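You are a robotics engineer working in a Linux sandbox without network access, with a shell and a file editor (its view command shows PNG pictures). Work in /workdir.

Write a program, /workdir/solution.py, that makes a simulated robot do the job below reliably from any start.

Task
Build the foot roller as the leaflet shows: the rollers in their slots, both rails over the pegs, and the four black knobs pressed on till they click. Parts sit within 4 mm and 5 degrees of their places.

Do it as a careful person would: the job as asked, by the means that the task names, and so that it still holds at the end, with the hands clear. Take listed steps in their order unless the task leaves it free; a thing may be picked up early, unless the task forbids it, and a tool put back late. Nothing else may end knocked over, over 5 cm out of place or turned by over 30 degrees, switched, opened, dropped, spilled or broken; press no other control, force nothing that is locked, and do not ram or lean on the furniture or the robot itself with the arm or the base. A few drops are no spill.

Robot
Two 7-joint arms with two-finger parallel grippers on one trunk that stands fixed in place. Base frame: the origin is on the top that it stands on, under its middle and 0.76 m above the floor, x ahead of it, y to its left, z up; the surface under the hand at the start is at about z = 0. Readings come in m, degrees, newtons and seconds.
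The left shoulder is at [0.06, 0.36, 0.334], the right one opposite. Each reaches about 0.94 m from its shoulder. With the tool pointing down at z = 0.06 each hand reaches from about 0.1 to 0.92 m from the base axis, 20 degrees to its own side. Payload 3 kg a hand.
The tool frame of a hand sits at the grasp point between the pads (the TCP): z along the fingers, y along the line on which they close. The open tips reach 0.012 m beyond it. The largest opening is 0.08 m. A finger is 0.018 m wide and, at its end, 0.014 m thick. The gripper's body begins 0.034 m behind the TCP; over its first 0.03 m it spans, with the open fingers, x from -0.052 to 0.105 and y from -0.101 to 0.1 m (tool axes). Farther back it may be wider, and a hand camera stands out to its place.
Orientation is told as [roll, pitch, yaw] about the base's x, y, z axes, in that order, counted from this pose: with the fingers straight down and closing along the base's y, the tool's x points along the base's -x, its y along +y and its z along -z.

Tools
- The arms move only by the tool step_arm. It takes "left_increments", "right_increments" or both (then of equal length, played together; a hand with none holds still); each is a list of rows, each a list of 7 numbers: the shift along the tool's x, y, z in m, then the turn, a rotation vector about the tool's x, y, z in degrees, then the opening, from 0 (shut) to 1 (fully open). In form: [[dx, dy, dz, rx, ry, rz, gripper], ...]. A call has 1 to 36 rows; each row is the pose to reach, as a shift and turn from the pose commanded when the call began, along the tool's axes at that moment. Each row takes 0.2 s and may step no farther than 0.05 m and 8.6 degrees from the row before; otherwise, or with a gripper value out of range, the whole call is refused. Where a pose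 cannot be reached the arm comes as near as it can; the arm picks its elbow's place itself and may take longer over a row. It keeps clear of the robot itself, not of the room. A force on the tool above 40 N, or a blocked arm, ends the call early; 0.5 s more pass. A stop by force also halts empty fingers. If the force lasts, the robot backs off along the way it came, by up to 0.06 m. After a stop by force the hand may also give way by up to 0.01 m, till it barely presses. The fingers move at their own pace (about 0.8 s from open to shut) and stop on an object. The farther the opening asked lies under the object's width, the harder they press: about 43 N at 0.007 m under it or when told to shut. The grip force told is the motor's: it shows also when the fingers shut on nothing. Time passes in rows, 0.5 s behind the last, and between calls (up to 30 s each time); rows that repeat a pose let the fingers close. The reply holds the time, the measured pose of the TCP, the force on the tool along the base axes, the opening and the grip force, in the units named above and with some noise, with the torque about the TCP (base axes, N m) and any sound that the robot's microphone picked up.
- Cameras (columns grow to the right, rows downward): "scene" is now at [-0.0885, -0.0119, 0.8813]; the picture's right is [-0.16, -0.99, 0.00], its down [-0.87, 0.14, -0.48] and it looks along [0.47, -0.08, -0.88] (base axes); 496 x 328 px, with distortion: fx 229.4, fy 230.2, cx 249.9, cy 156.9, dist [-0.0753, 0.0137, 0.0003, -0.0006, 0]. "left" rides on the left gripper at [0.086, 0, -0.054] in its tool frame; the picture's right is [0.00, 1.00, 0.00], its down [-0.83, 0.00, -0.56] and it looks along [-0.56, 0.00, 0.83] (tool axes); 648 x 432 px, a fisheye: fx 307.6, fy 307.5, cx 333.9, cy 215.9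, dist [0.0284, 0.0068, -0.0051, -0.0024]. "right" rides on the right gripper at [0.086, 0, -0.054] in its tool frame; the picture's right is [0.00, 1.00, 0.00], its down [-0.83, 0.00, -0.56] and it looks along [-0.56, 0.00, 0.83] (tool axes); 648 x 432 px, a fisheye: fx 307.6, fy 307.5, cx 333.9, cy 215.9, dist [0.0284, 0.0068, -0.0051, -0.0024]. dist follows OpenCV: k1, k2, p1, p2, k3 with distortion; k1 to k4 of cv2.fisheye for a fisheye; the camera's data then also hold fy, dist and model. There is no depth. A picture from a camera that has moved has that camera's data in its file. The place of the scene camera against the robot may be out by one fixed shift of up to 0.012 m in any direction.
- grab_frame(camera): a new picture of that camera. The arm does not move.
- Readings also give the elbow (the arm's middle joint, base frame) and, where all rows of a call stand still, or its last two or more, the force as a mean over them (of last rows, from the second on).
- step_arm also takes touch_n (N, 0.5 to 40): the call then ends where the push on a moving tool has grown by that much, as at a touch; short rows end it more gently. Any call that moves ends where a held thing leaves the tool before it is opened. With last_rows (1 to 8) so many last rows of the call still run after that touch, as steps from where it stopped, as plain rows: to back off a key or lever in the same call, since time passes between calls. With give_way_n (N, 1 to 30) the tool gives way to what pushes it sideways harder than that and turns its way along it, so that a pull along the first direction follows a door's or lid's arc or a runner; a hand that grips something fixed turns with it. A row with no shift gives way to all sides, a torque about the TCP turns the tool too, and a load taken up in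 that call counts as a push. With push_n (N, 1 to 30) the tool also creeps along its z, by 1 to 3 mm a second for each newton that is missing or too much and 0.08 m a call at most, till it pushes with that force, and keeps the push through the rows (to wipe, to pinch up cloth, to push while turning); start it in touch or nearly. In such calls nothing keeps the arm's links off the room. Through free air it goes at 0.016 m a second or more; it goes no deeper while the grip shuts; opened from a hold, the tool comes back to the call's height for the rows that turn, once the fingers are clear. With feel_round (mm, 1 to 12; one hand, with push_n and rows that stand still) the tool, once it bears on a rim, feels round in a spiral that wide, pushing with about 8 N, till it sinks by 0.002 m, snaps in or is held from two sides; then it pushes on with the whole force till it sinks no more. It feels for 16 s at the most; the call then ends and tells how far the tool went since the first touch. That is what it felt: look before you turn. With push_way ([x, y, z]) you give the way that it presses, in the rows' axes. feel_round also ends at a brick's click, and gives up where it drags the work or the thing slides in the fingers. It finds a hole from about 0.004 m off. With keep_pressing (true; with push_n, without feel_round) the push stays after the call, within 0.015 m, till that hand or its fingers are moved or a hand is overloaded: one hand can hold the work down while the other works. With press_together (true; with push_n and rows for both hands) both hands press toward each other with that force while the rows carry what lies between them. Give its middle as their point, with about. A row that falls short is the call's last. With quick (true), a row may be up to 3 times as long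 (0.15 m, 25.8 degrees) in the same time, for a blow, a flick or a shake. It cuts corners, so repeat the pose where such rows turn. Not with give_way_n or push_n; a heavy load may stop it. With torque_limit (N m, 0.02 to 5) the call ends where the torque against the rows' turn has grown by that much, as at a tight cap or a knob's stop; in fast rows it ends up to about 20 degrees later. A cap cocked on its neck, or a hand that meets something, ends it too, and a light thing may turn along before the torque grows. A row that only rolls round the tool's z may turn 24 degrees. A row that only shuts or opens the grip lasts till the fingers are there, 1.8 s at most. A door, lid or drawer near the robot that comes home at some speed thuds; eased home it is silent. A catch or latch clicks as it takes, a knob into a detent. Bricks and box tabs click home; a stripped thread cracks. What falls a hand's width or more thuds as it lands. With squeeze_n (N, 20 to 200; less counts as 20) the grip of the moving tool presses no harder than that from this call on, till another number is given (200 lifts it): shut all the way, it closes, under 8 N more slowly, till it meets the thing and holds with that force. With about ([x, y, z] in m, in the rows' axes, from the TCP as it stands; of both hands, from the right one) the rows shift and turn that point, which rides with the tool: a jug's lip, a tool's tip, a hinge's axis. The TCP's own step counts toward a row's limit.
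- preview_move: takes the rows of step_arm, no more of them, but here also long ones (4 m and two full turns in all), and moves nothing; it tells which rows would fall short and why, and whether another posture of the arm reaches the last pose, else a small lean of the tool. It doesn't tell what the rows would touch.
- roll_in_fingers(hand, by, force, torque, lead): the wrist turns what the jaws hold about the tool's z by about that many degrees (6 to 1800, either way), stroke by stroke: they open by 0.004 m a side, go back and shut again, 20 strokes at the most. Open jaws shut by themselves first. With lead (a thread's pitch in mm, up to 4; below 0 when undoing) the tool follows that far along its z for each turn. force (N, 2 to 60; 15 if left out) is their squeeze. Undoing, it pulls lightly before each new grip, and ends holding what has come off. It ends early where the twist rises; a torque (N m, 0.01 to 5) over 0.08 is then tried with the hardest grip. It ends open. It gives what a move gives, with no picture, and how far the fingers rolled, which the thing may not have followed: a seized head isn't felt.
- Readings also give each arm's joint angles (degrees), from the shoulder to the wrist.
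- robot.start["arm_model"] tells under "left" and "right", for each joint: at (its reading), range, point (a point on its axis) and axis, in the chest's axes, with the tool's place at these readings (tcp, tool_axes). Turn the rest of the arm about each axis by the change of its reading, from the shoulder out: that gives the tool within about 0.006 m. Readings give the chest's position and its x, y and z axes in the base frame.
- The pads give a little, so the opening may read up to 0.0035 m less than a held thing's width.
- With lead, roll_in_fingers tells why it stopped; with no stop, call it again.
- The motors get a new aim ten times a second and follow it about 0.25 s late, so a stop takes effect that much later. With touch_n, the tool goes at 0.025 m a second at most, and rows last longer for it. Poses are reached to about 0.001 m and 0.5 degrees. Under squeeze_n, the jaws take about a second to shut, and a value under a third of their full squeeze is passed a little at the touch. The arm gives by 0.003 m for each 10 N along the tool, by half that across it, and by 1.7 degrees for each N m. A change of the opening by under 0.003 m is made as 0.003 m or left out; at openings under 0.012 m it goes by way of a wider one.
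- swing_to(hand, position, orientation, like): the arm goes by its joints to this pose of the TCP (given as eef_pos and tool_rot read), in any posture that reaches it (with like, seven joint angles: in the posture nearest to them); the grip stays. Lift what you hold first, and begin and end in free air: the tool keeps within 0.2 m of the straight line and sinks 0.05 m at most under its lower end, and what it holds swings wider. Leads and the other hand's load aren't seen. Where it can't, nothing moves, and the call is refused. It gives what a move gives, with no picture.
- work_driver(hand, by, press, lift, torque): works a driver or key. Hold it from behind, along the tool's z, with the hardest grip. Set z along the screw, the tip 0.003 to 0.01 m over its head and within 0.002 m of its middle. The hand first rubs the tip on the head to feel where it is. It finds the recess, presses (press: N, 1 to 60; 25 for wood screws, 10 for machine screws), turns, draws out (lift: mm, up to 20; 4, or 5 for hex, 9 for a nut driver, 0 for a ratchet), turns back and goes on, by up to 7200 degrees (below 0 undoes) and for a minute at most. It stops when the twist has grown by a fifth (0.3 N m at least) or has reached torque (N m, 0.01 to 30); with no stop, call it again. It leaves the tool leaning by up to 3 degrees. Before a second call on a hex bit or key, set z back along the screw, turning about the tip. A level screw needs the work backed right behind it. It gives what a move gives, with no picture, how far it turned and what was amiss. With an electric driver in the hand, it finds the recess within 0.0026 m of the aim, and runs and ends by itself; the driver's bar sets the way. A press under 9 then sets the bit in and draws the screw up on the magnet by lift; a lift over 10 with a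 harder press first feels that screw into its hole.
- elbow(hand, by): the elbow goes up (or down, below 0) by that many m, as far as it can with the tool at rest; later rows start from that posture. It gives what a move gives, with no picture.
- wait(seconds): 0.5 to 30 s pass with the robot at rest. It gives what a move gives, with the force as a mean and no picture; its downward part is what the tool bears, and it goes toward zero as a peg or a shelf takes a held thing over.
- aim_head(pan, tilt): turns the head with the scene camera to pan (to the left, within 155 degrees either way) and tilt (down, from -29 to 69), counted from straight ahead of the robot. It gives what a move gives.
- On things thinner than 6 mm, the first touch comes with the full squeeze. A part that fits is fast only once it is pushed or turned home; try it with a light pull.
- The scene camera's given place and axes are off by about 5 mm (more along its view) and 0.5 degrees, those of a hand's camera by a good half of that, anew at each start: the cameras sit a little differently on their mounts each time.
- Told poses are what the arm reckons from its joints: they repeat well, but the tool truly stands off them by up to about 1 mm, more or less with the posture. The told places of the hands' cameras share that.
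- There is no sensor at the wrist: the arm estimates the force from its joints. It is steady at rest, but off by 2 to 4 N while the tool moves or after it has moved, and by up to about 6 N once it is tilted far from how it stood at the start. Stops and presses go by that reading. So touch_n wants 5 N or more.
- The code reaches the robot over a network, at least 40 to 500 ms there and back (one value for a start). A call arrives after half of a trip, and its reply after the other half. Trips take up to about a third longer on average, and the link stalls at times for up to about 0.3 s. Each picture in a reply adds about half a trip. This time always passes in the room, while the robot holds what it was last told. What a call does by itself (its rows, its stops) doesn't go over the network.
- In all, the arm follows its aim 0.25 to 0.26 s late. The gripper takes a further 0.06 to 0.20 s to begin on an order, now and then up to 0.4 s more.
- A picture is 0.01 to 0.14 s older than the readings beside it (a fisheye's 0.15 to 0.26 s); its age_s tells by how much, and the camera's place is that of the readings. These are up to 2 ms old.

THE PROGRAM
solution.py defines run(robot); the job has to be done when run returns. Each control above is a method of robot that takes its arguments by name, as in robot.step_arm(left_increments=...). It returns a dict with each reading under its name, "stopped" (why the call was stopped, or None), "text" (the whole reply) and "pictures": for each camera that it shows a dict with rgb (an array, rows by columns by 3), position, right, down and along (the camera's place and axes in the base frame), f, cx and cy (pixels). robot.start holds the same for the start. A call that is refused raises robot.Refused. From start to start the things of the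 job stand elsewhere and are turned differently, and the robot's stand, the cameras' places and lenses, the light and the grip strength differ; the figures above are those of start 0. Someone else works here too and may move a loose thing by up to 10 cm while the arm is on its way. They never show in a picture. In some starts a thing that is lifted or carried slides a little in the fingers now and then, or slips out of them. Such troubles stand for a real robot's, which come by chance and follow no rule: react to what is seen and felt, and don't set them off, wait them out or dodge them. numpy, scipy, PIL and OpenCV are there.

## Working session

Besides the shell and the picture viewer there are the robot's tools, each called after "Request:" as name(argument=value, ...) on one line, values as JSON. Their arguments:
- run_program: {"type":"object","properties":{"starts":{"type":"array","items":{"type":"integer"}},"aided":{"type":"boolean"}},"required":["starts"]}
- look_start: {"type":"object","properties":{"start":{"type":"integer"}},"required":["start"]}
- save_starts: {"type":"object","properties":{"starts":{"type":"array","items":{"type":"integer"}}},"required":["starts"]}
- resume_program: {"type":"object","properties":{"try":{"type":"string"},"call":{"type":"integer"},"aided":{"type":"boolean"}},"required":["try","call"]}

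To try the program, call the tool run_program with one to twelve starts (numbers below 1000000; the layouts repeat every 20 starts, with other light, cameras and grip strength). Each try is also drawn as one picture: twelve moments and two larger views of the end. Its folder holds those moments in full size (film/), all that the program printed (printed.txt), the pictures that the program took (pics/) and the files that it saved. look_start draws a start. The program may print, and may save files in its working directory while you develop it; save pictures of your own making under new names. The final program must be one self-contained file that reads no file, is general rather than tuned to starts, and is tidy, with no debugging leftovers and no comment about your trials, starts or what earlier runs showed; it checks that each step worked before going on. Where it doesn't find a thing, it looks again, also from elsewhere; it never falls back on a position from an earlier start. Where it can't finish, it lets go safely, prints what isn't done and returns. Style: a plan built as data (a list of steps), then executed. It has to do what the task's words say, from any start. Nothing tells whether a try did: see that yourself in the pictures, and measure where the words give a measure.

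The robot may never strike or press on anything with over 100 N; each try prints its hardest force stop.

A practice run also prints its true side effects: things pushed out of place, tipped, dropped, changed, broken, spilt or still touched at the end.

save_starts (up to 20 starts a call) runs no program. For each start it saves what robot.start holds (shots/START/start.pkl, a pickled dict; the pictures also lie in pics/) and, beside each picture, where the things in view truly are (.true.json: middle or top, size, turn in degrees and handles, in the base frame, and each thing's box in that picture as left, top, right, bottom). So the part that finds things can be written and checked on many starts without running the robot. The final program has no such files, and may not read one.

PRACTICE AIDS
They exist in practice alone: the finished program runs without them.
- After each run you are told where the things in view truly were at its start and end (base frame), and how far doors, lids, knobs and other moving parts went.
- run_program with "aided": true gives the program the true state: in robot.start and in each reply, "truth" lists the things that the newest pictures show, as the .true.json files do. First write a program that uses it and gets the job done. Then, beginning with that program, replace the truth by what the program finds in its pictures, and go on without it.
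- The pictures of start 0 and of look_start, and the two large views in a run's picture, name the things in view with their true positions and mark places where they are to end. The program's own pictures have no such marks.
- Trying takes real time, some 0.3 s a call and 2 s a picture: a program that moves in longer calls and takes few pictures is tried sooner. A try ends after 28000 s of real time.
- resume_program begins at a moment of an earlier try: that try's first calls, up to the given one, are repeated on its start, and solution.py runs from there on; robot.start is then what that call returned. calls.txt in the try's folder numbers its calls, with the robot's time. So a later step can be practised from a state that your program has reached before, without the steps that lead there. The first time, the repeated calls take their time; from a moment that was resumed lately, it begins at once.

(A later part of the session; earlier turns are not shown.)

```bash
cd /workdir/dev; ls; wc -l v/*.py; cat mk.sh; cat v/a_vision.py
```

```text
a_old.py
a_vision_old.py
aided2.py
base.py
cal.pkl
cam.py
ed.py
h.py
inj.py
kin.py
lay.py
lg.sh
mk.sh
mont.py
mp.py
o1
o2
res.py
shim.py
sol_012.py
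t1.py
t10.py
t11.py
t12.py
t13.py
t14.py
t15.py
t16.py
t17.py
t18.py
t19.py
t2.py
t20.out
t20.py
t21.py
t22.py
t23.py
t24.py
t25.py
t26.py
t27.py
t28.py
t29.py
t3.py
t30.py
t31.py
t32.py
t33.py
t34.py
t35.py
t36.py
t37.py
t4.py
t5.py
t6.py
t7.py
t8.py
t9.py
v
vis.py
x1.py
x2.py
  539 v/a_vision.py
  131 v/c_arm.py
  371 v/d_build.py
 1041 total
#!/bin/bash
# mk.sh dev|final
cd /workdir/dev; cat v/[a-y]_*.py > ../solution.py; [ "$1" = dev ] && cat shim.py >> ../solution.py; python -m py_compile ../solution.py && wc -l ../solution.py; awk 'length>120{print FILENAME": "FNR" long"}' v/*.py
"""Builds the foot roller: six rollers into their slots, two rails over the pegs, four knobs pressed on.

Parts are found in the hand cameras' pictures, first by colour and then by fitting their outlines.
Lengths are in m and angles in degrees. A part's x runs along it and its z points up when it is fitted.
"""
from collections import Counter, deque
from contextlib import suppress
from dataclasses import dataclass
from functools import cached_property
from itertools import islice, product

import cv2
import numpy as np
from scipy.spatial.transform import Rotation

MM = 0.001
SIGNS = (-1, 1)
X_AXIS, Z_AXIS = (1, 0, 0), (0, 0, 1)

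# The frame, with x along it and z = 0 on the table.
HALF_LENGTH, WALL_INSIDE, WALL_OUTSIDE, WALL_TOP = 0.138, 0.063, 0.081, 0.044
SLOT_PITCH, AXLE_HEIGHT = 0.044, 0.038
PEG_X, PEG_Y = 0.088, 0.072
RAIL_HALF, RAIL_HEIGHT, HOLE_RADIUS = (HALF_LENGTH, 9 * MM, 5 * MM), 0.049, 4.6 * MM
KNOB_HEIGHT = 0.0645

# Materials: mean and spread of (log red/blue, log magenta/green, log brightness) against the table's.
MATERIALS = {
    'table': ((0.01, 0.0, -0.1), (0.04, 0.02, 0.4)),
    'grey': ((-0.175, 0.055, 0.0), (0.05, 0.025, 0.35)),
    'wood': ((0.115, -0.005, -0.05), (0.04, 0.02, 0.35)),
    'shaded wood': ((0.25, -0.02, -0.65), (0.09, 0.03, 0.45)),
    'red wood': ((0.125, 0.09, -0.5), (0.065, 0.03, 0.4)),
    'dark wood': ((0.0, 0.105, -1.15), (0.07, 0.035, 0.4)),
    'black': ((-0.185, 0.065, -1.35), (0.055, 0.04, 0.4)),
    'red': ((0.33, 0.48, -0.55), (0.14, 0.13, 0.5)),
    'green': ((-0.3, -0.68, -0.6), (0.15, 0.2, 0.5)),
}


# ---------------------------------------------------------------- geometry

def turn(x=0.0, y=0.0, z=0.0):
    """The rotation with this rotation vector."""
    return Rotation.from_rotvec([x, y, z], degrees=True).as_matrix()


def wrap(angle, period=360):
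    return (angle + period / 2) % period - period / 2


def unit(vectors):
    return vectors / (np.linalg.norm(vectors, axis=-1, keepdims=True) + 1e-12)


class Pose:
    """A rigid placement: its origin `at` and its `axes` as columns."""

    def __init__(self, at=(0, 0, 0), axes=np.eye(3)):
        self.at, self.axes = np.array(at, float), np.array(axes, float)

    def __matmul__(self, other):
        return Pose(self.out(other.at), self.axes @ other.axes)

    def inverse(self):
        return Pose(-self.at @ self.axes, self.axes.T)

    def out(self, points):
        return np.asarray(points) @ self.axes.T + self.at

    def into(self, points):
        return (np.asarray(points) - self.at) @ self.axes

    def nudged(self, x=0.0, y=0.0, z=0.0, roll=0.0, pitch=0.0, yaw=0.0):
        """Shifted and turned along its own axes."""
        return self @ Pose((x, y, z), turn(roll, pitch, yaw))

    def shifted(self, x=0.0, y=0.0, z=0.0):
        return Pose(self.at + [x, y, z], self.axes)

    def at_height(self, z):
        return self.shifted(z=z - self.at[2])

    def distance(self, other):
        return np.linalg.norm(self.at - other.at)

    def angle(self, other):
        return np.degrees(Rotation.from_matrix(self.axes.T @ other.axes).magnitude())

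    @property
    def heading(self):
        return np.degrees(np.arctan2(-self.axes[0, 1], self.axes[1, 1]))


DOWN = Pose(axes=turn(y=180))


def level(x, y, z, heading):
    return Pose([x, y, z], turn(z=heading))


def on_table(pose):
    return level(*pose.at[:2], 0, pose.heading)


def box(centre, half):
    return np.array([np.subtract(centre, half), np.add(centre, half)])


def hidden(points, eye, boxes):
    """Which points have one of the boxes between them and the eye."""
    boxes = np.reshape(boxes, (-1, 2, 3))
    start = points[..., None, :]
    way = eye - start + 1e-12
    a, b = (boxes[:, 0] - start) / way, (boxes[:, 1] - start) / way
    enter, leave = np.minimum(a, b).max(-1), np.maximum(a, b).min(-1)
    return ((enter < leave) & (leave > 0) & (enter < 1)).any(-1)


# ---------------------------------------------------------------- outlines
# An outline is a function of the eye's place that gives rows of (point, tangent, outward direction).

def along(start, end, outward=(0, 0, 1), spacing=3 * MM):
    start, way = np.array(start, float), np.subtract(end, start)
    count = max(1, round(np.linalg.norm(way) / spacing))
    return [(start + way * (k + 0.5) / count, unit(way), outward) for k in range(count)]


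def revolved(profile, axis, centre=(0, 0, 0), spacing=2 * MM):
    """The outline of a turned body with these (place along the axis, radius) points."""
    profile, axis = np.array(profile, float) * MM, np.array(axis, float)
    normals = unit(np.diff(profile, axis=0))[:, ::-1] * [-1, 1]

    def outline(eye):
        eye_along = (eye - centre) @ axis
        front = eye - centre - eye_along * axis
        eye_off, front = np.linalg.norm(front) + 1e-9, unit(front)
        side, rows = np.cross(axis, front), []
        for a, b, (n_along, n_out) in zip(profile, profile[1:], normals):
            cosine = (a[1] + n_along * (a[0] - eye_along) / (n_out + 1e-9)) / eye_off
            for sign in SIGNS if abs(cosine) < 1 else ():
                out = cosine * front + sign * np.sqrt(1 - cosine ** 2) * side
                rows += along(centre + a[0] * axis + a[1] * out, centre + b[0] * axis + b[1] * out, out, spacing)
        for (place, radius), n0, n1 in zip(profile[1:], normals, normals[1:]):
            if n0[0] * n1[1] > n0[1] * n1[0]:
                continue
            for angle in np.linspace(0, 2 * np.pi, int(2 * np.pi * radius / spacing) + 8, endpoint=False):
                to_eye = [eye_along - place, eye_off * np.cos(angle) - radius]
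                if (n0 @ to_eye) * (n1 @ to_eye) < 0:
                    out = np.cos(angle) * front + np.sin(angle) * side
                    rows.append((centre + place * axis + radius * out, np.cross(axis, out),
                                 (n0 + n1) @ [axis, out]))
        return rows
    return outline


def clear_of(profile, outline):
    """What is left of an outline where a body with this profile, turned about x, is neither before nor behind it."""
    places, radii = np.transpose(profile) * MM

    def remainder(eye):
        rows = np.reshape(outline(eye), (-1, 3, 3))
        sight = unit(eye - rows[:, 0])
        across = unit(np.cross(sight, rows[:, 1]))
        beside = rows[:, 0] + 0.7 * MM * across * np.sign((across * rows[:, 2]).sum(-1, keepdims=True))
        x, y, z = (beside + sight * np.arange(-0.05, 0.05, MM)[:, None, None]).T
        return rows[(np.hypot(y, z) >= np.interp(x, places, radii, 0, 0)).all(1)]
    return remainder


def block(half, centre=(0, 0, 0)):
    """The outline of a square block."""
    def outline(eye):
        rows = []
        for k, s, t in product(range(3), SIGNS, SIGNS):
            way, a, b = np.roll(np.eye(3), -k, 0) * [[1], [s], [t]]
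            middle = centre + (a + b) * half
            if ((eye - middle) @ a) * ((eye - middle) @ b) < 0:
                rows += along(middle - way * half * 0.95, middle + way * half * 0.95, a + b, 4 * MM)
        return rows
    return outline


def rail_holes(eye):
    rows = []
    for end, angle in product(SIGNS, np.linspace(0, 2 * np.pi, 24, endpoint=False)):
        out = np.array([np.cos(angle), np.sin(angle), 0])
        rows.append(([end * PEG_X, 0, 5 * MM] + HOLE_RADIUS * out, np.cross([0, 0, 1], out), -out))
    return rows


def wall_top(side):
    """The edges round the top of one wall, between the slots."""
    slots = (np.arange(6) - 2.5) * SLOT_PITCH

    def outline(eye):
        rows = []
        for a, b in zip([-HALF_LENGTH, *(slots + 6 * MM)], [*(slots - 6 * MM), HALF_LENGTH]):
            for y in (WALL_INSIDE, WALL_OUTSIDE):
                rows += along([a + 2 * MM, side * y, WALL_TOP], [b - 2 * MM, side * y, WALL_TOP], spacing=4 * MM)
        for end in SIGNS:
            edges = [(end * HALF_LENGTH, WALL_TOP)]
            for x in slots:
                chamfer_hidden = end * (eye[0] - x) > 0.7 * (eye[2] - WALL_TOP)
                edges.append((x + end * 6 * MM, WALL_TOP) if chamfer_hidden else (x + end * 4.5 * MM, 0.0425))
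            for x, z in edges:
                rows += along([x, side * 0.065, z], [x, side * 0.078, z])
        return rows
    return outline


def frame_body(eye):
    """The upright corners of the walls and the ends of the floor."""
    rows = []
    for end in SIGNS:
        rows += along([end * 0.132, -0.06, 0.0105], [end * 0.132, 0.06, 0.0105], spacing=6 * MM)
        for side, (y, facing) in product(SIGNS, ((WALL_INSIDE, -1), (WALL_OUTSIDE, 1))):
            if (end * eye[0] > HALF_LENGTH) != (facing * (side * eye[1] - y) > 0):
                rows += along([end * HALF_LENGTH, side * y, 0.013], [end * HALF_LENGTH, side * y, 0.04])
    return rows


def finger_pads(opening):
    """The outer and lower edges of the pads, in the tool's axes."""
    def outline(eye):
        rows = []
        for side in SIGNS:
            outer = side * (opening / 2 + 9.3 * MM)
            rows += along([9 * MM, outer, -5 * MM], [9 * MM, outer, 7 * MM], (0, side, 0), MM / 2)
            rows += along([9 * MM, outer - side * MM, 8.9 * MM], [9 * MM, outer - side * 8 * MM, 8.9 * MM],
                          spacing=MM / 3)
        return rows
    return outline


def placed(outline, pose):
    def moved(eye):
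        rows = np.reshape(outline(pose.into(eye)), (-1, 3, 3)) @ pose.axes.T
        return rows + np.outer([1, 0, 0], pose.at)
    return moved


def joined(*outlines):
    return lambda eye: [row for outline in outlines for row in outline(eye)]


# ---------------------------------------------------------------- the things

@dataclass(frozen=True)
class Shape:
    """What a thing looks like: `pieces` are (outline, its materials, if known); `solids` hide what is behind them."""
    pieces: tuple
    solids: tuple = ()


@dataclass(frozen=True, eq=False)
class Kind:
    """A kind of part and how it is handled."""
    name: str
    shape: Shape
    half: tuple             # half its body's length, width and height
    stored: float           # the height of its middle in the tray
    hand: str               # the arm that takes it where both can
    heading: float          # the hand's best heading for taking it
    grip_height: float      # how far over its middle the pads hold it
    opening: float          # the opening that clears it and spares its neighbours
    lead_in: float          # how far over its seat it first meets the frame
    look_aside: float = 0   # how far outwards it is held while the frame is looked at
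    clarity: float = 0.66   # how well its outline usually matches a picture of it
    clicks: bool = False

    @property
    def material(self):
        return self.shape.pieces[0][1][0]

    @property
    def body(self):
        return Shape(self.shape.pieces[:1])

    @property
    def is_round(self):
        return self.half[0] == self.half[1]

    def solid(self, pose, margin):
        return box(pose.at, abs(pose.axes) @ self.half + margin)

    def ways_to_take(self, part):
        """Pairs of the part's pose, turned into itself, and the hand's pose on the part; the best first."""
        if self.is_round:
            turns, shifts, leans = range(-45, 46, 15), [0], (0, 8, 14, 20)
            part = part.nudged(yaw=self.heading - part.heading)
        else:
            turns, shifts, leans = (0, 180), (0, 48, -48), [0]
            part = part.nudged(yaw=180 * (abs(wrap(self.heading - part.heading)) > 90))
        ways = sorted(product(turns, shifts, leans), key=lambda way: abs(way[0]) / 4 + abs(way[1]) + way[2])
        return [(part.nudged(yaw=yaw), (Pose((shift * MM, 0, self.grip_height)) @ DOWN).nudged(pitch=-lean))
                for yaw, shift, lean in ways]


def roller(name, profile, *materials):
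    tips = joined(revolved([(-79, 0), (-79, 3), (-78.3, 3.7), (-76, 3.7)], X_AXIS, spacing=MM / 2),
                  revolved([(76, 3.7), (78.3, 3.7), (79, 3), (79, 0)], X_AXIS, spacing=MM / 2))
    body = revolved([(-60, 0), *profile, (60, 0)], X_AXIS, spacing=1.5 * MM)
    shape = Shape(((clear_of(profile, body), materials), (clear_of(profile, tips), ['grey'])))
    return Kind(name, shape, half=(0.06, 0.014, 0.014), stored=0.021, hand='right', heading=90,
                grip_height=5.5 * MM, opening=0.035, lead_in=0.01)


BEADED = roller('beaded roller', [(x, np.sqrt(14 ** 2 - wrap(x, 24) ** 2)) for x in range(-60, 61, 3)], 'red')
KNOBBLY = roller('knobbly roller', [(-60, 11.5), (-54, 13), (54, 13), (60, 11.5)], 'green')
RIBBED = roller('ribbed roller', [(x, 11 if x % 10 else 14) for x in range(-60, 61, 5)],
                'dark wood', 'red wood', 'black')
RAIL_WOODS = ['red wood', 'dark wood']
RAIL = Kind('rail', Shape(((block(RAIL_HALF), RAIL_WOODS), (rail_holes, RAIL_WOODS))),
            half=RAIL_HALF, stored=0.021, hand='left', heading=0,
            grip_height=7.5 * MM, opening=0.034, lead_in=0.023, look_aside=0.03)
KNOB_PROFILE = [(-10.1, 0), (-10.1, 8.5), (4.8, 9.5), (7.4, 8.7), (9.3, 6.8), (10.1, 4.2), (10.1, 0)]
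KNOB = Kind('knob', Shape(((revolved(KNOB_PROFILE, Z_AXIS, spacing=MM), ['black']),)),
            half=(9.5 * MM, 9.5 * MM, 0.0103), stored=0.0143, hand='left', heading=-90,
            grip_height=7.5 * MM, opening=0.036, lead_in=0.013, clarity=1.0, clicks=True)

# The outlines of fitted parts that have next to no play, and so tell where the frame is.
LANDMARKS = {KNOBBLY: revolved([(-52, 13), (52, 13)], X_AXIS, spacing=4 * MM), RAIL: block(RAIL_HALF),
             KNOB: revolved(KNOB_PROFILE, Z_AXIS, spacing=MM)}


def frame_shape(fitted):
    """What the frame looks like once the parts of these steps are on it."""
    def taken(x, y, kind):
        return any(step.kind is kind and np.allclose(step.seat.at[:2], (x, y)) for step in fitted)

    pieces, pegs = [(frame_body, None)], []
    solids = [step.kind.solid(step.seat, -0.25 * step.kind.half[2]) for step in fitted]
    for step in fitted:
        if step.kind in LANDMARKS:
            pieces.append((placed(LANDMARKS[step.kind], step.seat), step.kind.shape.pieces[0][1]))
    for side in SIGNS:
        y = side * PEG_Y
        rail_on = taken(0, y, RAIL)
        pieces += [] if rail_on else [(wall_top(side), None)]
        solids.append(box((0, y, 0.02), (HALF_LENGTH - MM, 8 * MM, 0.0215)))
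        pegs += [revolved([(55 if rail_on else 45, 4), (63, 4), (67, 2.5), (67, 0)], Z_AXIS, (x, y, 0), MM)
                 for x in (-PEG_X, PEG_X) if not taken(x, y, KNOB)]
    return Shape((*pieces, (joined(*pegs), None)), tuple(solids))


# ---------------------------------------------------------------- pictures

def colour_features(rgb):
    red, green, blue = np.moveaxis(np.log(rgb + 4), -1, 0)
    return np.stack([(red - blue) / 2, (red + blue) / 2 - green, np.log(rgb.mean(-1) + 4)], -1)


class View:
    """A hand camera's picture, with the tool's pose, the camera's mount on it and what the fingers hide."""

    def __init__(self, picture, tool, mount, opening, table_colour=None):
        self.lens, self.tool, self.mount, self.opening = picture, tool, mount, opening
        self.image = cv2.GaussianBlur(picture['rgb'].astype(np.float32), (0, 0), 0.6)
        self.hand = [box((0, 0, -0.113), (0.03, 0.11, 0.079))]
        for side in SIGNS:
            self.hand += [box((0, side * (opening / 2 + 7 * MM), -0.015), (0.01, 8 * MM, 0.025)),
                          box((0, side * (opening / 2 + 0.02), -0.023), (0.012, 0.012, 0.017))]
        self.table_colour = self.measure_table() if table_colour is None else table_colour

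    def project(self, points, mount=None):
        q = (self.tool @ (mount or self.mount)).into(points)
        lens = self.lens
        radius = np.hypot(q[..., 0], q[..., 1]) + 1e-12
        angle = np.arctan2(radius, q[..., 2])
        scale = angle * np.polyval([*lens['dist'][3::-1], 1], angle ** 2) / radius
        return q[..., :2] * scale[..., None] * [lens['f'], lens['fy']] + [lens['cx'], lens['cy']]

    def in_line(self, pose, height):
        """The pose slid along the line of sight to this height."""
        eye = (self.tool @ self.mount).at
        return Pose(eye + (pose.at - eye) * (eye[2] - height) / (eye[2] - pose.at[2]), pose.axes)

    def in_picture(self, pixels):
        size = np.array(self.image.shape[1::-1])
        in_circle = np.linalg.norm(pixels - [self.lens['cx'], self.lens['cy']], axis=-1) < 1.05 * self.lens['f']
        return in_circle & ((pixels > 3) & (pixels < size - 4)).all(-1)

    def sees(self, points, load=()):
        """Which points are in the picture and hidden neither by the hand nor by the boxes of its load."""
        covered = hidden(self.tool.into(points), self.mount.at, [*self.hand, *load])
        return self.in_picture(self.project(points)) & ~covered

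    @staticmethod
    def sample(image, pixels):
        pixels = pixels.astype(np.float32)
        return cv2.remap(image, pixels[..., 0], pixels[..., 1], cv2.INTER_LINEAR, borderMode=cv2.BORDER_REPLICATE)

    def measure_table(self):
        """The commonest tan colour on the table top; it sets the white balance and the brightness."""
        points = top_grid(0.0, 5 * MM)
        features = colour_features(self.sample(self.image, self.project(points)))[self.sees(points)]
        middle = np.array([0.19, -0.055, 0.0])
        for radius in (0.1, 0.07, 0.05, 0.035, 0.03, 0.03, 0.03):
            apart = np.linalg.norm((features - middle)[:, :2], axis=1)
            middle = np.median(features[apart <= max(radius, np.percentile(apart, 5))], 0)
        return middle

    @cached_property
    def shares(self):
        """For each material, how likely each pixel shows it."""
        features = colour_features(cv2.GaussianBlur(self.image, (0, 0), 0.6)) - self.table_colour
        likely = {name: (1 + (((features - mean) / spread) ** 2).sum(-1) / 6) ** -4.5
                  for name, (mean, spread) in MATERIALS.items()}
        total = sum(likely.values()) + 0.003
        return {name: (value / total).astype(np.float32) for name, value in likely.items()}

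    def share(self, materials):
        return sum(self.shares[name] for name in materials)

    def edges(self, pixels, normals, reach, materials):
        """How far along its normal each pixel's edge lies, and how clear that edge is (0 to 1)."""
        steps = np.arange(-reach - 3, reach + 3.1, 0.5)
        lines = pixels[:, None] + steps[:, None] * normals[:, None]
        lines = [lines + s * normals[:, None, ::-1] * [1, -1] for s in (-1.5, -0.5, 0.5, 1.5)]
        colours = np.mean([self.sample(self.image, line) for line in lines], 0)
        before, after = colours[:, 3:-7], colours[:, 7:-3]
        jump = np.linalg.norm(after - before, axis=-1)
        contrast = jump / ((after + before).mean(-1) + 30)
        worth = np.minimum(contrast, 0.12 + 0.2 * contrast)
        if materials:
            share = self.sample(self.share(materials), np.vstack(lines)).reshape(4, len(pixels), -1).mean(0)
            worth = worth * np.clip(0.1 + 2 * (share[:, :-10] - share[:, 10:]), 0, 1)
        left, middle, right = jump[:, :-2], jump[:, 1:-1], jump[:, 2:]
        worth = worth[:, 1:-1] * ((middle >= left) & (middle > right))
        offsets = steps[6:-6] + np.clip(0.25 * (right - left) / (2 * middle - left - right + 1e-9), -0.25, 0.25)
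        best = np.arange(len(pixels)), np.argmax(worth * np.exp(-0.5 * (offsets / reach) ** 2), 1)
        return offsets[best], np.clip((worth[best] - 0.015) / 0.06, 0, 1)


def top_grid(height, cell):
    """Points over the part of the table that the arms work on."""
    x, y = np.meshgrid(np.arange(0.08, 0.7, cell), np.arange(-0.55, 0.42, cell))
    return np.stack([x, y, np.full_like(x, height)], -1)


# ---------------------------------------------------------------- fitting

def trace(view, shape, pose, mount, load):
    """The visible outline: for each piece its points, their pixels, their outward normals and its materials."""
    eye, traced = pose.into((view.tool @ mount).at), []
    for outline, materials in shape.pieces:
        points, tangents, outward = np.moveaxis(np.array(outline(eye), float).reshape(-1, 3, 3), 1, 0)
        tangents = tangents * np.sign((np.cross(tangents, points - eye) * outward).sum(-1, keepdims=True) + 1e-15)
        pixels = view.project(pose.out(points), mount)
        ahead = view.project(pose.out(points + tangents * MM), mount) - pixels
        keep = ~hidden(points, eye, shape.solids) & (np.linalg.norm(ahead, axis=-1) > 0.15)
        keep &= view.in_picture(pixels) if load is None else view.sees(pose.out(points), load)
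        traced.append((points[keep], pixels[keep], unit(ahead[keep, ::-1] * [1, -1]), materials))
    return traced


def adjust(scene, leeway, reaches):
    """Finds the unknowns for which the outlines of `scene(unknowns)` lie on the edges in the pictures.

    A scene is a list of (view, shape, pose, mount, load); `leeway` is how far each unknown may stray.
    Also gives, for each entry of the scene, how well it matches (0 to 1).
    """
    leeway = np.array(leeway, float)
    x = np.zeros(len(leeway))
    for reach in reaches:
        entries, probes = scene(x * leeway), [scene((x + 0.01 * row) * leeway) for row in np.eye(len(x))]
        found, owners = [], []
        for k, (view, shape, pose, mount, load) in enumerate(entries):
            for points, pixels, normals, materials in trace(view, shape, pose, mount, load):
                if len(points) >= 6:
                    moved = [view.project(probe[k][2].out(points), probe[k][3]) - pixels for probe in probes]
                    found.append(((np.array(moved) * normals).sum(-1).T / 0.01,
                                  *view.edges(pixels, normals, reach, materials)))
                    owners.append(k)
        if not found:
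            return x * leeway, [0.0]
        slopes, offsets, clear = (np.concatenate(column) for column in zip(*found))
        step = np.zeros(len(x))
        for scale in (reach, reach / 2, reach / 3, reach / 3):
            weighted = slopes.T * clear / (1 + ((offsets - slopes @ step) / scale) ** 2) / reach
            step = np.linalg.solve(weighted @ slopes + np.eye(len(x)), weighted @ offsets - x)
        x += step
    on_edges = [np.mean((clear > 0.2) & (abs(offsets - slopes @ step) < 0.6 * reach))
                for slopes, offsets, clear in found]
    pieces = [max(owners.count(k), min(2, len(entry[1].pieces))) for k, entry in enumerate(entries)]
    return x * leeway, np.bincount(owners, on_edges, len(entries)) / pieces


def fit(views, shape, guesses, leeway, reaches, load=()):
    """The pose near one of the guesses that matches the pictures best, and how well it does (0 to 1).

    The first guess is the likeliest: another one has to match clearly better.
    """
    results = []
    for guess in guesses:
        change, matched = adjust(lambda x: [(view, shape, guess.nudged(*x), view.mount, load) for view in views],
                                 leeway, reaches)
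        results.append((guess.nudged(*change), np.mean(matched)))
    return max(results, key=lambda result: result[1] + 0.05 * (result is results[0]), default=(None, 0.0))


def fit_mount(views, shape, pose, mount):
    """Fits a thing on the table and the camera's mount together; the finger pads help once they are in reach.

    Gives the thing's pose, the mount and the worst match.
    """
    pads = Shape(((finger_pads(views[0].opening), None),))
    for pad_views, upward, turned, reaches in (([], MM / 100, 0.02, (20, 20, 20, 14, 14, 14, 10, 6, 4)),
                                               (views, MM / 2, 0.4, (8, 6, 4, 3, 2, 2))):
        def scene(x):
            return ([(view, shape, pose.nudged(*x[:6]), mount.nudged(*x[6:]), ()) for view in views]
                    + [(view, pads, view.tool, mount.nudged(*x[6:]), None) for view in pad_views])
        leeway = 0.01, 0.01, upward, turned / 2, turned / 2, 2, *[5 * MM] * 3, *[turned] * 3
        change, matched = adjust(scene, leeway, reaches)
        pose, mount = pose.nudged(*change[:6]), mount.nudged(*change[6:])
    return pose, mount, min(matched)


def search(view, materials, half, height, count, cell=3 * MM):
    """Level poses at which a patch of these materials and this half size stands out, the likeliest first."""
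    points = top_grid(height, cell)
    share = view.sample(view.share(materials), view.project(points)) * view.sees(points)
    reach = int((np.hypot(*half) + 0.03) / cell)
    offsets = np.moveaxis(np.mgrid[-reach:reach + 1, -reach:reach + 1][::-1], 0, -1) * cell
    headings = [0] if half[0] == half[1] else np.arange(-90, 90, np.degrees(6 * MM / half[0]))
    kernels, poses = [], []
    for heading in headings:
        beyond = (abs(offsets @ turn(z=heading)[:2, :2]) - half).max(-1)
        inside, around = beyond < -2 * MM, (beyond > 5 * MM) & (beyond < 0.016)
        kernels.append(inside / inside.sum() - around / around.sum())
    for _ in range(count):
        scores = np.array([cv2.filter2D(share, -1, kernel, borderType=cv2.BORDER_CONSTANT) for kernel in kernels])
        if scores.max() < 0.25:
            break
        turned, row, column = np.unravel_index(scores.argmax(), scores.shape)
        poses.append(level(*points[row, column], headings[turned]))
        share[(abs(poses[-1].into(points)[..., :2]) < np.add(half, 6 * MM)).all(-1)] = 0
    return poses
```

```bash
cd /workdir/dev; cat v/c_arm.py
```

```text
# ---------------------------------------------------------------- the arms

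class Trouble(Exception):
    """Something did not go as it should."""


FULL_OPENING = 0.08
CARRY_HEIGHT = 0.135
GIVE = 0.3 * MM  # how far the arm yields for each newton
MIDDLE = level(0.33, -0.06, 0.25, 0) @ DOWN


class Arm:
    """One arm with its gripper and its camera."""

    def __init__(self, robot, name, readings):
        self.robot, self.name, self.readings = robot, name, readings
        self.side = 1 if name == 'left' else -1
        self.shoulder = np.array([0.06, self.side * 0.36])
        self.asked_opening = FULL_OPENING
        picture = robot.start['pictures'][name]
        axes = Rotation.from_matrix(np.transpose([picture[axis] for axis in ('right', 'down', 'along')]))
        self.mount = self.pose.inverse() @ Pose(picture['position'], axes.as_matrix())
        self.table_colour = None

    @property
    def pose(self):
        turned = Rotation.from_euler('xyz', self.readings[f'{self.name}_tool_rot'], degrees=True)
        return Pose(self.readings[f'{self.name}_eef_pos'], turned.as_matrix()) @ DOWN

    @property
    def opening(self):
        return self.readings[f'{self.name}_opening']

    @property
    def holds_something(self):
        return self.asked_opening == 0 and self.opening > 6 * MM

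    def is_at_ease(self, pose):
        return 0.29 < np.linalg.norm(pose.at[:2] - self.shoulder) < 0.78

    def wrist_heading(self, pose):
        """The pose's heading, unwrapped into the range that the wrist has at that place."""
        x, y = pose.at[:2] - self.shoulder
        middle = np.degrees(np.arctan2(y, x)) - 45 * self.side
        return middle + wrap(pose.heading - middle)

    def path(self, start, goal, stride, swing=8):
        first, last = self.wrist_heading(start), self.wrist_heading(goal)
        unturned = turn(z=-first) @ start.axes
        tilt = Rotation.from_matrix(unturned.T @ turn(z=-last) @ goal.axes).as_rotvec(degrees=True)
        count = 1 + int(max(start.distance(goal) / stride, (abs(last - first) + np.linalg.norm(tilt)) / swing))
        return [Pose(start.at + t * (goal.at - start.at),
                     turn(z=first + t * (last - first)) @ unturned @ turn(*(t * tilt)))
                for t in np.arange(1, count + 1) / count]

    def increments(self, poses):
        """Rows for these poses; a turn that grows past half a circle goes on in the same sense."""
        rows, turned = [], np.zeros(3)
        for move in (self.pose.inverse() @ pose for pose in poses):
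            short = Rotation.from_matrix(move.axes).as_rotvec(degrees=True)
            turned = min(short, short - 360 * unit(short), key=lambda other: np.linalg.norm(other - turned))
            rows.append([*move.at.tolist(), *turned.tolist(), float(self.asked_opening / FULL_OPENING)])
        return {f'{self.name}_increments': rows}

    def play(self, poses, **limits):
        reply = self.robot.step_arm(**self.increments(poses), **limits)
        self.readings.update(reply)
        return reply

    def move(self, goal, stride=0.045, **limits):
        """Goes towards the goal, as far as it gets, and gives the last reply."""
        for _ in range(4):
            poses = self.path(self.pose, goal, stride)
            reply = self.play([*poses, goal][:20], **limits)
            if reply['stopped'] or len(poses) < 20:
                break
        return reply

    def go(self, goal, stride=0.045, **limits):
        """Goes to the goal and makes sure that it got there."""
        stopped = self.move(goal, stride, **limits)['stopped']
        if not stopped and self.pose.distance(goal) > 2.5 * MM:
            stopped = self.move(goal, stride, **limits)['stopped']
        if stopped or self.pose.distance(goal) > 3 * MM or self.pose.angle(goal) > 2:
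            raise Trouble(f'the {self.name} hand did not get to its goal: {stopped or "out of reach"}')

    def creep(self, goal, stride=4 * MM):
        """Goes towards the goal, stopping at a touch, and tells whether it got there."""
        self.move(goal, stride, touch_n=10)
        return self.pose.distance(goal) < 3 * MM

    def rise(self):
        if self.pose.at[2] < CARRY_HEIGHT - 0.01:
            self.go(self.pose.at_height(CARRY_HEIGHT), 0.02)

    def travel(self, goal):
        """Goes up, across and down to the goal."""
        self.rise()
        if goal.at[2] < CARRY_HEIGHT:
            self.go(goal.at_height(CARRY_HEIGHT))
        self.go(goal, 0.045 if goal.at[2] >= CARRY_HEIGHT else 0.02)

    def reaches(self, *goals):
        """Tells whether the arm can travel to these goals, one after the other."""
        poses = [self.pose]
        for goal in goals:
            above = goal.at_height(CARRY_HEIGHT)
            poses += [*self.path(poses[-1], above, 0.2, 45), goal, above]
        return not any('fall short' in key for key in self.robot.preview_move(**self.increments(poses[1:])))

    def feel_round(self):
        """Pushes down lightly and circles till the load sinks."""
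        return self.play([self.pose] * 4, push_n=5, push_way=(-self.pose.axes[2]).tolist(), feel_round=3.5)

    def set_opening(self, opening):
        self.asked_opening = opening
        self.play([self.pose] * 4)

    def park(self):
        self.move(self.pose.at_height(max(self.pose.at[2], 0.38)))
        self.move(level(0.45, self.side * 0.42, 0.55, 0) @ DOWN)
        self.readings.update(self.robot.elbow(hand=self.name, by=0.2))

    def look(self):
        picture = self.robot.grab_frame(camera=self.name)['pictures'][self.name]
        view = View(picture, self.pose, self.mount, self.opening, self.table_colour)
        self.table_colour = view.table_colour
        return view
```

```bash
cd /workdir/dev; cat v/d_build.py
```

```text
# ---------------------------------------------------------------- the job

# Places from which the hand camera sees the table: x, y, z and heading.
LOOKOUTS = [(0.23, -0.08, 0.33, 0), (0.36, -0.08, 0.33, 180), (0.25, 0.08, 0.3, 0), (0.27, -0.24, 0.3, 0)]
ATTEMPTS = 4
CROSS = np.array([(0, 0), (1, 0), (-1, 0), (0, 1), (0, -1)])
COARSE, FINE = (14, 10, 6, 4, 3), (10, 6, 4, 3, 2)


@dataclass(frozen=True, eq=False)
class Calibrate:
    """A step of the plan: learn how one hand's camera sits on its mount."""
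    hand: str

    def __str__(self):
        return f'calibrating the {self.hand} camera'

    def do(self, builder):
        builder.calibrate(builder.arms[self.hand])


@dataclass(frozen=True, eq=False)
class Place:
    """A step of the plan: bring a part to its seat, given in the frame's axes."""
    kind: Kind
    seat: Pose

    def __str__(self):
        return f'the {self.kind.name} at {self.seat.at[0] / MM:+.0f}, {self.seat.at[1] / MM:+.0f} mm on the frame'

    def do(self, builder):
        builder.place(self)


@dataclass(frozen=True, eq=False)
class Inspect:
    """A step of the plan: see that all that was fitted so far is in its place."""
    what: str

    def __str__(self):
        return f'inspecting {self.what}'

    def do(self, builder):
        builder.inspect(builder.fitted)


@dataclass
class Load:
    """A part in the hand: its `grip` is its pose in the tool's axes, its `origin` where it lay."""
    kind: Kind
    grip: Pose
    origin: Pose


class Builder:
    """Carries out the steps and keeps track of the frame and the parts."""

    def __init__(self, robot, plan):
        readings = dict(robot.start)
        self.robot, self.plan = robot, plan
        self.places = [step for step in plan if isinstance(step, Place)]
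        self.arms = {name: Arm(robot, name, readings) for name in ('left', 'right')}
        self.arm = self.frame = self.load = None
        self.done, self.tried, self.sighted = [], [], {}
        self.lookouts = deque(LOOKOUTS)

    @property
    def fitted(self):
        return [step for step in self.places if step in self.done]

    def use(self, arm):
        """Makes this arm the working one, with the other parked."""
        if arm is not self.arm:
            for other in [self.arm] if self.arm else self.arms.values():
                other.park()
            self.arm = arm
            arm.move(MIDDLE.at_height(0.36))

    # ---- seeing

    def look_round(self):
        """Gives a pair of pictures from each lookout from which the frame is found."""
        self.arm.rise()
        found = False
        for lookout in self.lookouts:
            views = []
            for shift in (0, 0.045):
                self.arm.move((level(*lookout) @ DOWN).shifted(shift, shift))
                views.append(self.arm.look())
            if self.spot_frame(views):
                found = True
                yield views
        if not found:
            raise Trouble('the frame is nowhere to be seen')

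    def fit_frame(self, views, guesses, leeway, reaches):
        """Takes the frame's pose from these pictures; tells whether it was found near one of the guesses."""
        load = [self.load.kind.solid(self.load.grip, 2 * MM)] if self.load else []
        pose, matched = fit(views, frame_shape(self.fitted), guesses, leeway, reaches, load)
        if matched > 0.57:
            self.frame = pose
        return matched > 0.57

    def spot_frame(self, views):
        """Searches the whole table for the frame."""
        materials = {'wood', 'shaded wood', *(step.kind.material for step in self.fitted)}
        spots = search(views[0], materials, (HALF_LENGTH, WALL_OUTSIDE), 0.03, 2)
        guesses = [spot.at_height(0).nudged(x) for spot in spots for x in (0, -0.018, 0.018)]
        return self.fit_frame(views, guesses, (0.015, 0.015, 2 * MM, 0.2, 0.2, 3), COARSE)

    def find_frame(self):
        return next(self.look_round())

    def track_frame(self, view):
        """Searches a close picture for the frame, round where it was last seen."""
        guesses = [on_table(self.frame).nudged(x, y) for x, y in 6 * MM * CROSS]
        return self.fit_frame([view], guesses, (5 * MM, 5 * MM, MM, 0.3, 0.3, 2), (16, *FINE))

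    def spot_parts(self, step, views):
        """The parts for this step that these pictures show, but for those that sit in other seats."""
        kind = step.kind
        seats = [self.frame @ other.seat for other in self.places if other.kind is kind and other is not step]
        found = []
        for spot in search(views[0], [kind.material], np.maximum(kind.half[:2], 0.011), kind.stored, 7):
            pose, matched = fit(views, kind.body, [spot], self.leeway(kind, 0.01, 0.01, 4), COARSE)
            is_free = all(views[0].in_line(pose, seat.at[2]).distance(seat) > 0.01 for seat in seats)
            if is_free and matched > 0.8 * kind.clarity:
                height = pose.at[2] if self.is_on_frame(pose) else min(pose.at[2], kind.stored)
                found.append((views[0].in_line(pose, height), matched))
        return [pose for pose, matched in found if matched > 0.85 * max(matched for _, matched in found)]

    def find_parts(self, step):
        """The parts for this step: those tried least first, then any on the frame, then the nearest."""
        for views in self.look_round():
            if parts := self.spot_parts(step, views):
                return sorted(parts, key=lambda part: (sum(part.distance(other) < 0.02 for other in self.tried),
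                                                       not self.is_on_frame(part), part.at[0]))
        raise Trouble(f'no loose {step.kind.name} is to be seen')

    def is_on_frame(self, pose):
        return all(abs(self.frame.into(pose.at)[:2]) < (HALF_LENGTH, WALL_OUTSIDE))

    @staticmethod
    def leeway(kind, sideways, upward, turned):
        turned = 0.01 if kind.is_round else turned
        return sideways, sideways, upward, 0.01, turned / 4, turned

    def sharpen(self, kind, views, guesses, upward):
        """The exact pose of a loose part, from close by."""
        pose, matched = fit(views, kind.shape, guesses, self.leeway(kind, 4 * MM, upward, 2), COARSE)
        if matched < 0.64 * kind.clarity:
            raise Trouble(f'the {kind.name} is not where it was')
        return pose

    def check_hold(self):
        if not self.arm.holds_something:
            raise Trouble(f'the {self.load.kind.name} has slipped out')

    def measure_grip(self, view):
        """Finds how the part lies in the fingers now."""
        self.check_hold()
        kind, expected = self.load.kind, view.tool @ self.load.grip
        if kind.is_round:
            guesses, leeway = [expected], (2 * MM, 0.3 * MM, 0.5 * MM, 0.01, 0.01, 0.01)
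        else:
            guesses = [expected.nudged(x * MM) for x in (0, -5, 5, -10, 10)]
            leeway = 3 * MM, 0.3 * MM, MM, 0.01, 1, 0.3
        pose, matched = fit([view], kind.shape, guesses, leeway, (16, 10, 6, 4, 3))
        if matched < 0.5 * kind.clarity:
            raise Trouble(f'the {kind.name} lies askew in the fingers')
        self.load.grip = view.tool.inverse() @ pose

    def calibrate(self, arm):
        """Fits the camera's mount to pictures of the frame from three sides and of the finger pads."""
        self.use(arm)
        views = self.find_frame()
        for x, y, z, heading in ((-0.02, 0, 0.17, 0), (0, 0.02, 0.14, 90), (0.02, 0, 0.17, 170)):
            arm.go(self.frame @ level(x, -arm.side * y, z, -arm.side * heading) @ DOWN)
            views.append(arm.look())
        shape = frame_shape(self.fitted)
        fits = [fit_mount(views, shape, on_table(self.frame), arm.mount.nudged(*shift))
                for shift in 5 * MM * np.vstack([np.zeros(3), np.eye(3), -np.eye(3)])]
        frame, mount, matched = max(fits, key=lambda result: result[2])
        if matched < 0.6:
            raise Trouble('the pictures of the frame disagree')
        self.frame, arm.mount = frame, mount

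    # ---- handling

    def grips(self, step, part):
        """Gives the grips with which the working arm reaches both the part and its seat, changing arms if need be."""
        kind, seats = step.kind, (step.seat, step.seat.nudged(yaw=180))
        for arm in sorted(self.arms.values(), key=lambda arm: (not arm.is_at_ease(part), arm.name != kind.hand)):
            self.use(arm)
            for pose, hand in kind.ways_to_take(part):
                arm.rise()
                if seat := next((seat for seat in seats if arm.reaches(pose @ hand, self.frame @ seat @ hand)), None):
                    yield pose, hand, seat

    def grasp(self, kind, part, hand):
        """Looks at the part twice on the way down and closes the fingers on it; tells whether the way was free."""
        arm = self.arm
        arm.asked_opening = kind.opening
        arm.travel((part @ hand).at_height(CARRY_HEIGHT))
        far = arm.look()
        part = self.sharpen(kind, [far], [part.nudged(x * MM) for x in (0, -6, 6)], MM)
        if not arm.creep((part @ hand).shifted(z=0.035), 0.01):
            return False
        part = self.sharpen(kind, [far, arm.look()], [part], 3 * MM)
        if not all(arm.creep((part @ hand).shifted(z=height)) for height in (0.02, 0)):
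            return False
        arm.set_opening(0)
        if abs(arm.opening - 2 * kind.half[1]) > 5 * MM:
            arm.set_opening(kind.opening)
            raise Trouble(f'the fingers missed the {kind.name}')
        self.load = Load(kind, Pose(arm.pose.into(part.at) * (1, 0, 1), hand.axes.T), part)
        return True

    def take(self, step):
        """Takes a part for this step and gives its seat, turned the way that suits the grip."""
        kind = step.kind
        if not self.sighted.get(kind):
            self.sighted[kind] = self.find_parts(step)
        self.tried.append(self.sighted[kind].pop(0))
        for part, hand, seat in islice(self.grips(step, self.tried[-1]), 6):
            if self.grasp(kind, part, hand):
                return seat
        raise Trouble(f'no hand gets at the {kind.name}')

    def hold_over(self, seat, height, aside=0.0):
        """The tool's pose that holds the load so far over the seat and outwards from it."""
        return self.frame @ seat.shifted(y=aside * np.sign(seat.at[1]), z=height) @ self.load.grip.inverse()

    def line_up(self, seat):
        """Holds the load near its seat and looks at both, until the frame is where it was last seen."""
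        arm, kind = self.arm, self.load.kind
        for _ in range(ATTEMPTS):
            arm.travel(self.hold_over(seat, kind.lead_in + 0.025, kind.look_aside))
            view, expected = arm.look(), self.frame @ seat
            self.measure_grip(view)
            if not self.track_frame(view):
                self.find_frame()
            elif (self.frame @ seat).distance(expected) < 4 * MM:
                return
        raise Trouble('the frame does not stay in sight')

    def offset_from(self, seat):
        """Where the load is, counted from its seat."""
        return self.frame.into((self.arm.pose @ self.load.grip).at) - seat.at

    def is_down(self, seat, margin):
        return abs(self.offset_from(seat)[2]) < margin

    def lower(self, seat, force, stride=2 * MM):
        """Lowers the load towards its seat till it bears with this force, and gives the reply."""
        depth = self.offset_from(seat)[2] + 5 * MM + force * GIVE
        reply = self.arm.move(self.arm.pose.shifted(z=-depth), stride, touch_n=force)
        self.check_hold()
        return reply

    def lay_in(self, seat):
        """Lowers a roller or a rail and tells whether it has come to rest on its seat."""
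        return any(self.lower(seat, force)['stopped'] and self.is_down(seat, 2.5 * MM) for force in (8, 15))

    def press_on(self, seat):
        """Lowers a knob, presses it once it is over its peg, and tells whether it is home."""
        heard = self.lower(seat, 6)['text']
        if not self.is_down(seat, 4 * MM):
            heard += self.arm.feel_round()['text']
        if not self.is_down(seat, 4 * MM):
            return False
        if 'snap' in heard or any('snap' in self.lower(seat, force, 1.5 * MM)['text'] for force in (20, 30)):
            return True
        self.measure_grip(self.arm.look())
        return np.linalg.norm(self.offset_from(seat)) < 5 * MM

    def insert(self, seat):
        """Brings the load home, trying round the seat if it does not go in at once."""
        push = self.press_on if self.load.kind.clicks else self.lay_in
        if np.linalg.norm(self.offset_from(seat)) < 5 * MM and push(seat):
            return
        for x, y in 1.5 * MM * CROSS:
            self.line_up(seat)
            for height in (8 * MM, 3 * MM):
                self.arm.go(self.hold_over(seat.shifted(x, y), self.load.kind.lead_in + height), 0.01)
            if push(seat):
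                return
        raise Trouble(f'the {self.load.kind.name} does not go into its seat')

    def let_go(self):
        self.arm.set_opening(self.load.kind.opening)
        self.load = None

    def is_seated(self, step, views):
        seat = self.frame @ step.seat
        pose, matched = fit(views, step.kind.body, [seat], self.leeway(step.kind, 3 * MM, MM / 2, 2), FINE)
        return matched > 0.3 and pose.distance(seat) < 3.5 * MM and pose.angle(seat) < 3

    def place(self, step):
        self.insert(self.take(step))
        self.let_go()
        self.done.append(step)
        self.arm.rise()
        if not step.kind.clicks:
            view = self.arm.look()
            if not (self.track_frame(view) and self.is_seated(step, [view])):
                self.inspect([step])

    def inspect(self, steps):
        """Takes back any of these steps whose part is not seen in its seat from any lookout."""
        for views in self.look_round():
            steps = [step for step in steps if not self.is_seated(step, views)]
            if not steps:
                return
        self.done = [step for step in self.done if step not in steps]
        raise Trouble(f'{steps[0]} does not sit right')

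    def recover(self):
        """Puts back what the hand still holds and forgets where the loose parts were."""
        arm = self.arm
        self.sighted.clear()
        if self.load and arm.holds_something:
            rest = self.load.origin @ self.load.grip.inverse()
            with suppress(Trouble, self.robot.Refused):
                arm.travel(rest.shifted(z=0.02))
            arm.move(arm.pose.at_height(rest.at[2] - 0.01), 3 * MM, touch_n=8)
        if self.load:
            self.let_go()
        with suppress(Trouble):
            arm.rise()

    @property
    def undone(self):
        return [step for step in self.plan if step not in self.done]

    def carry_out(self):
        """Keeps doing the first step that is not done, till none is left or one has failed too often."""
        attempts = Counter()
        while self.undone and attempts[self.undone[0]] < ATTEMPTS:
            step = self.undone[0]
            self.lookouts = deque(LOOKOUTS)
            self.lookouts.rotate(-max(0, attempts[step] - 1))
            attempts[step] += 1
            try:
                step.do(self)
                if step not in self.done:
                    self.done.append(step)
            except (Trouble, self.robot.Refused) as trouble:
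                print(f'{step}: {trouble}')
                self.recover()


def make_plan():
    plan = [Calibrate('left'), Calibrate('right')]
    for kind, slot in ((BEADED, 0.5), (KNOBBLY, 1.5), (RIBBED, 2.5)):
        plan += [Place(kind, level(end * slot * SLOT_PITCH, 0, AXLE_HEIGHT, 90)) for end in SIGNS]
    plan += [Inspect('the rollers')]
    plan += [Place(RAIL, level(0, side * PEG_Y, RAIL_HEIGHT, 0)) for side in SIGNS]
    plan += [Place(KNOB, level(end * PEG_X, side * PEG_Y, KNOB_HEIGHT, 90 - 90 * end))
             for end in SIGNS for side in SIGNS]
    return plan + [Inspect('the foot roller')]


def run(robot):
    builder = Builder(robot, make_plan())
    builder.carry_out()
    builder.arm.park()
    for step in builder.undone:
        print(f'not done: {step}')
```

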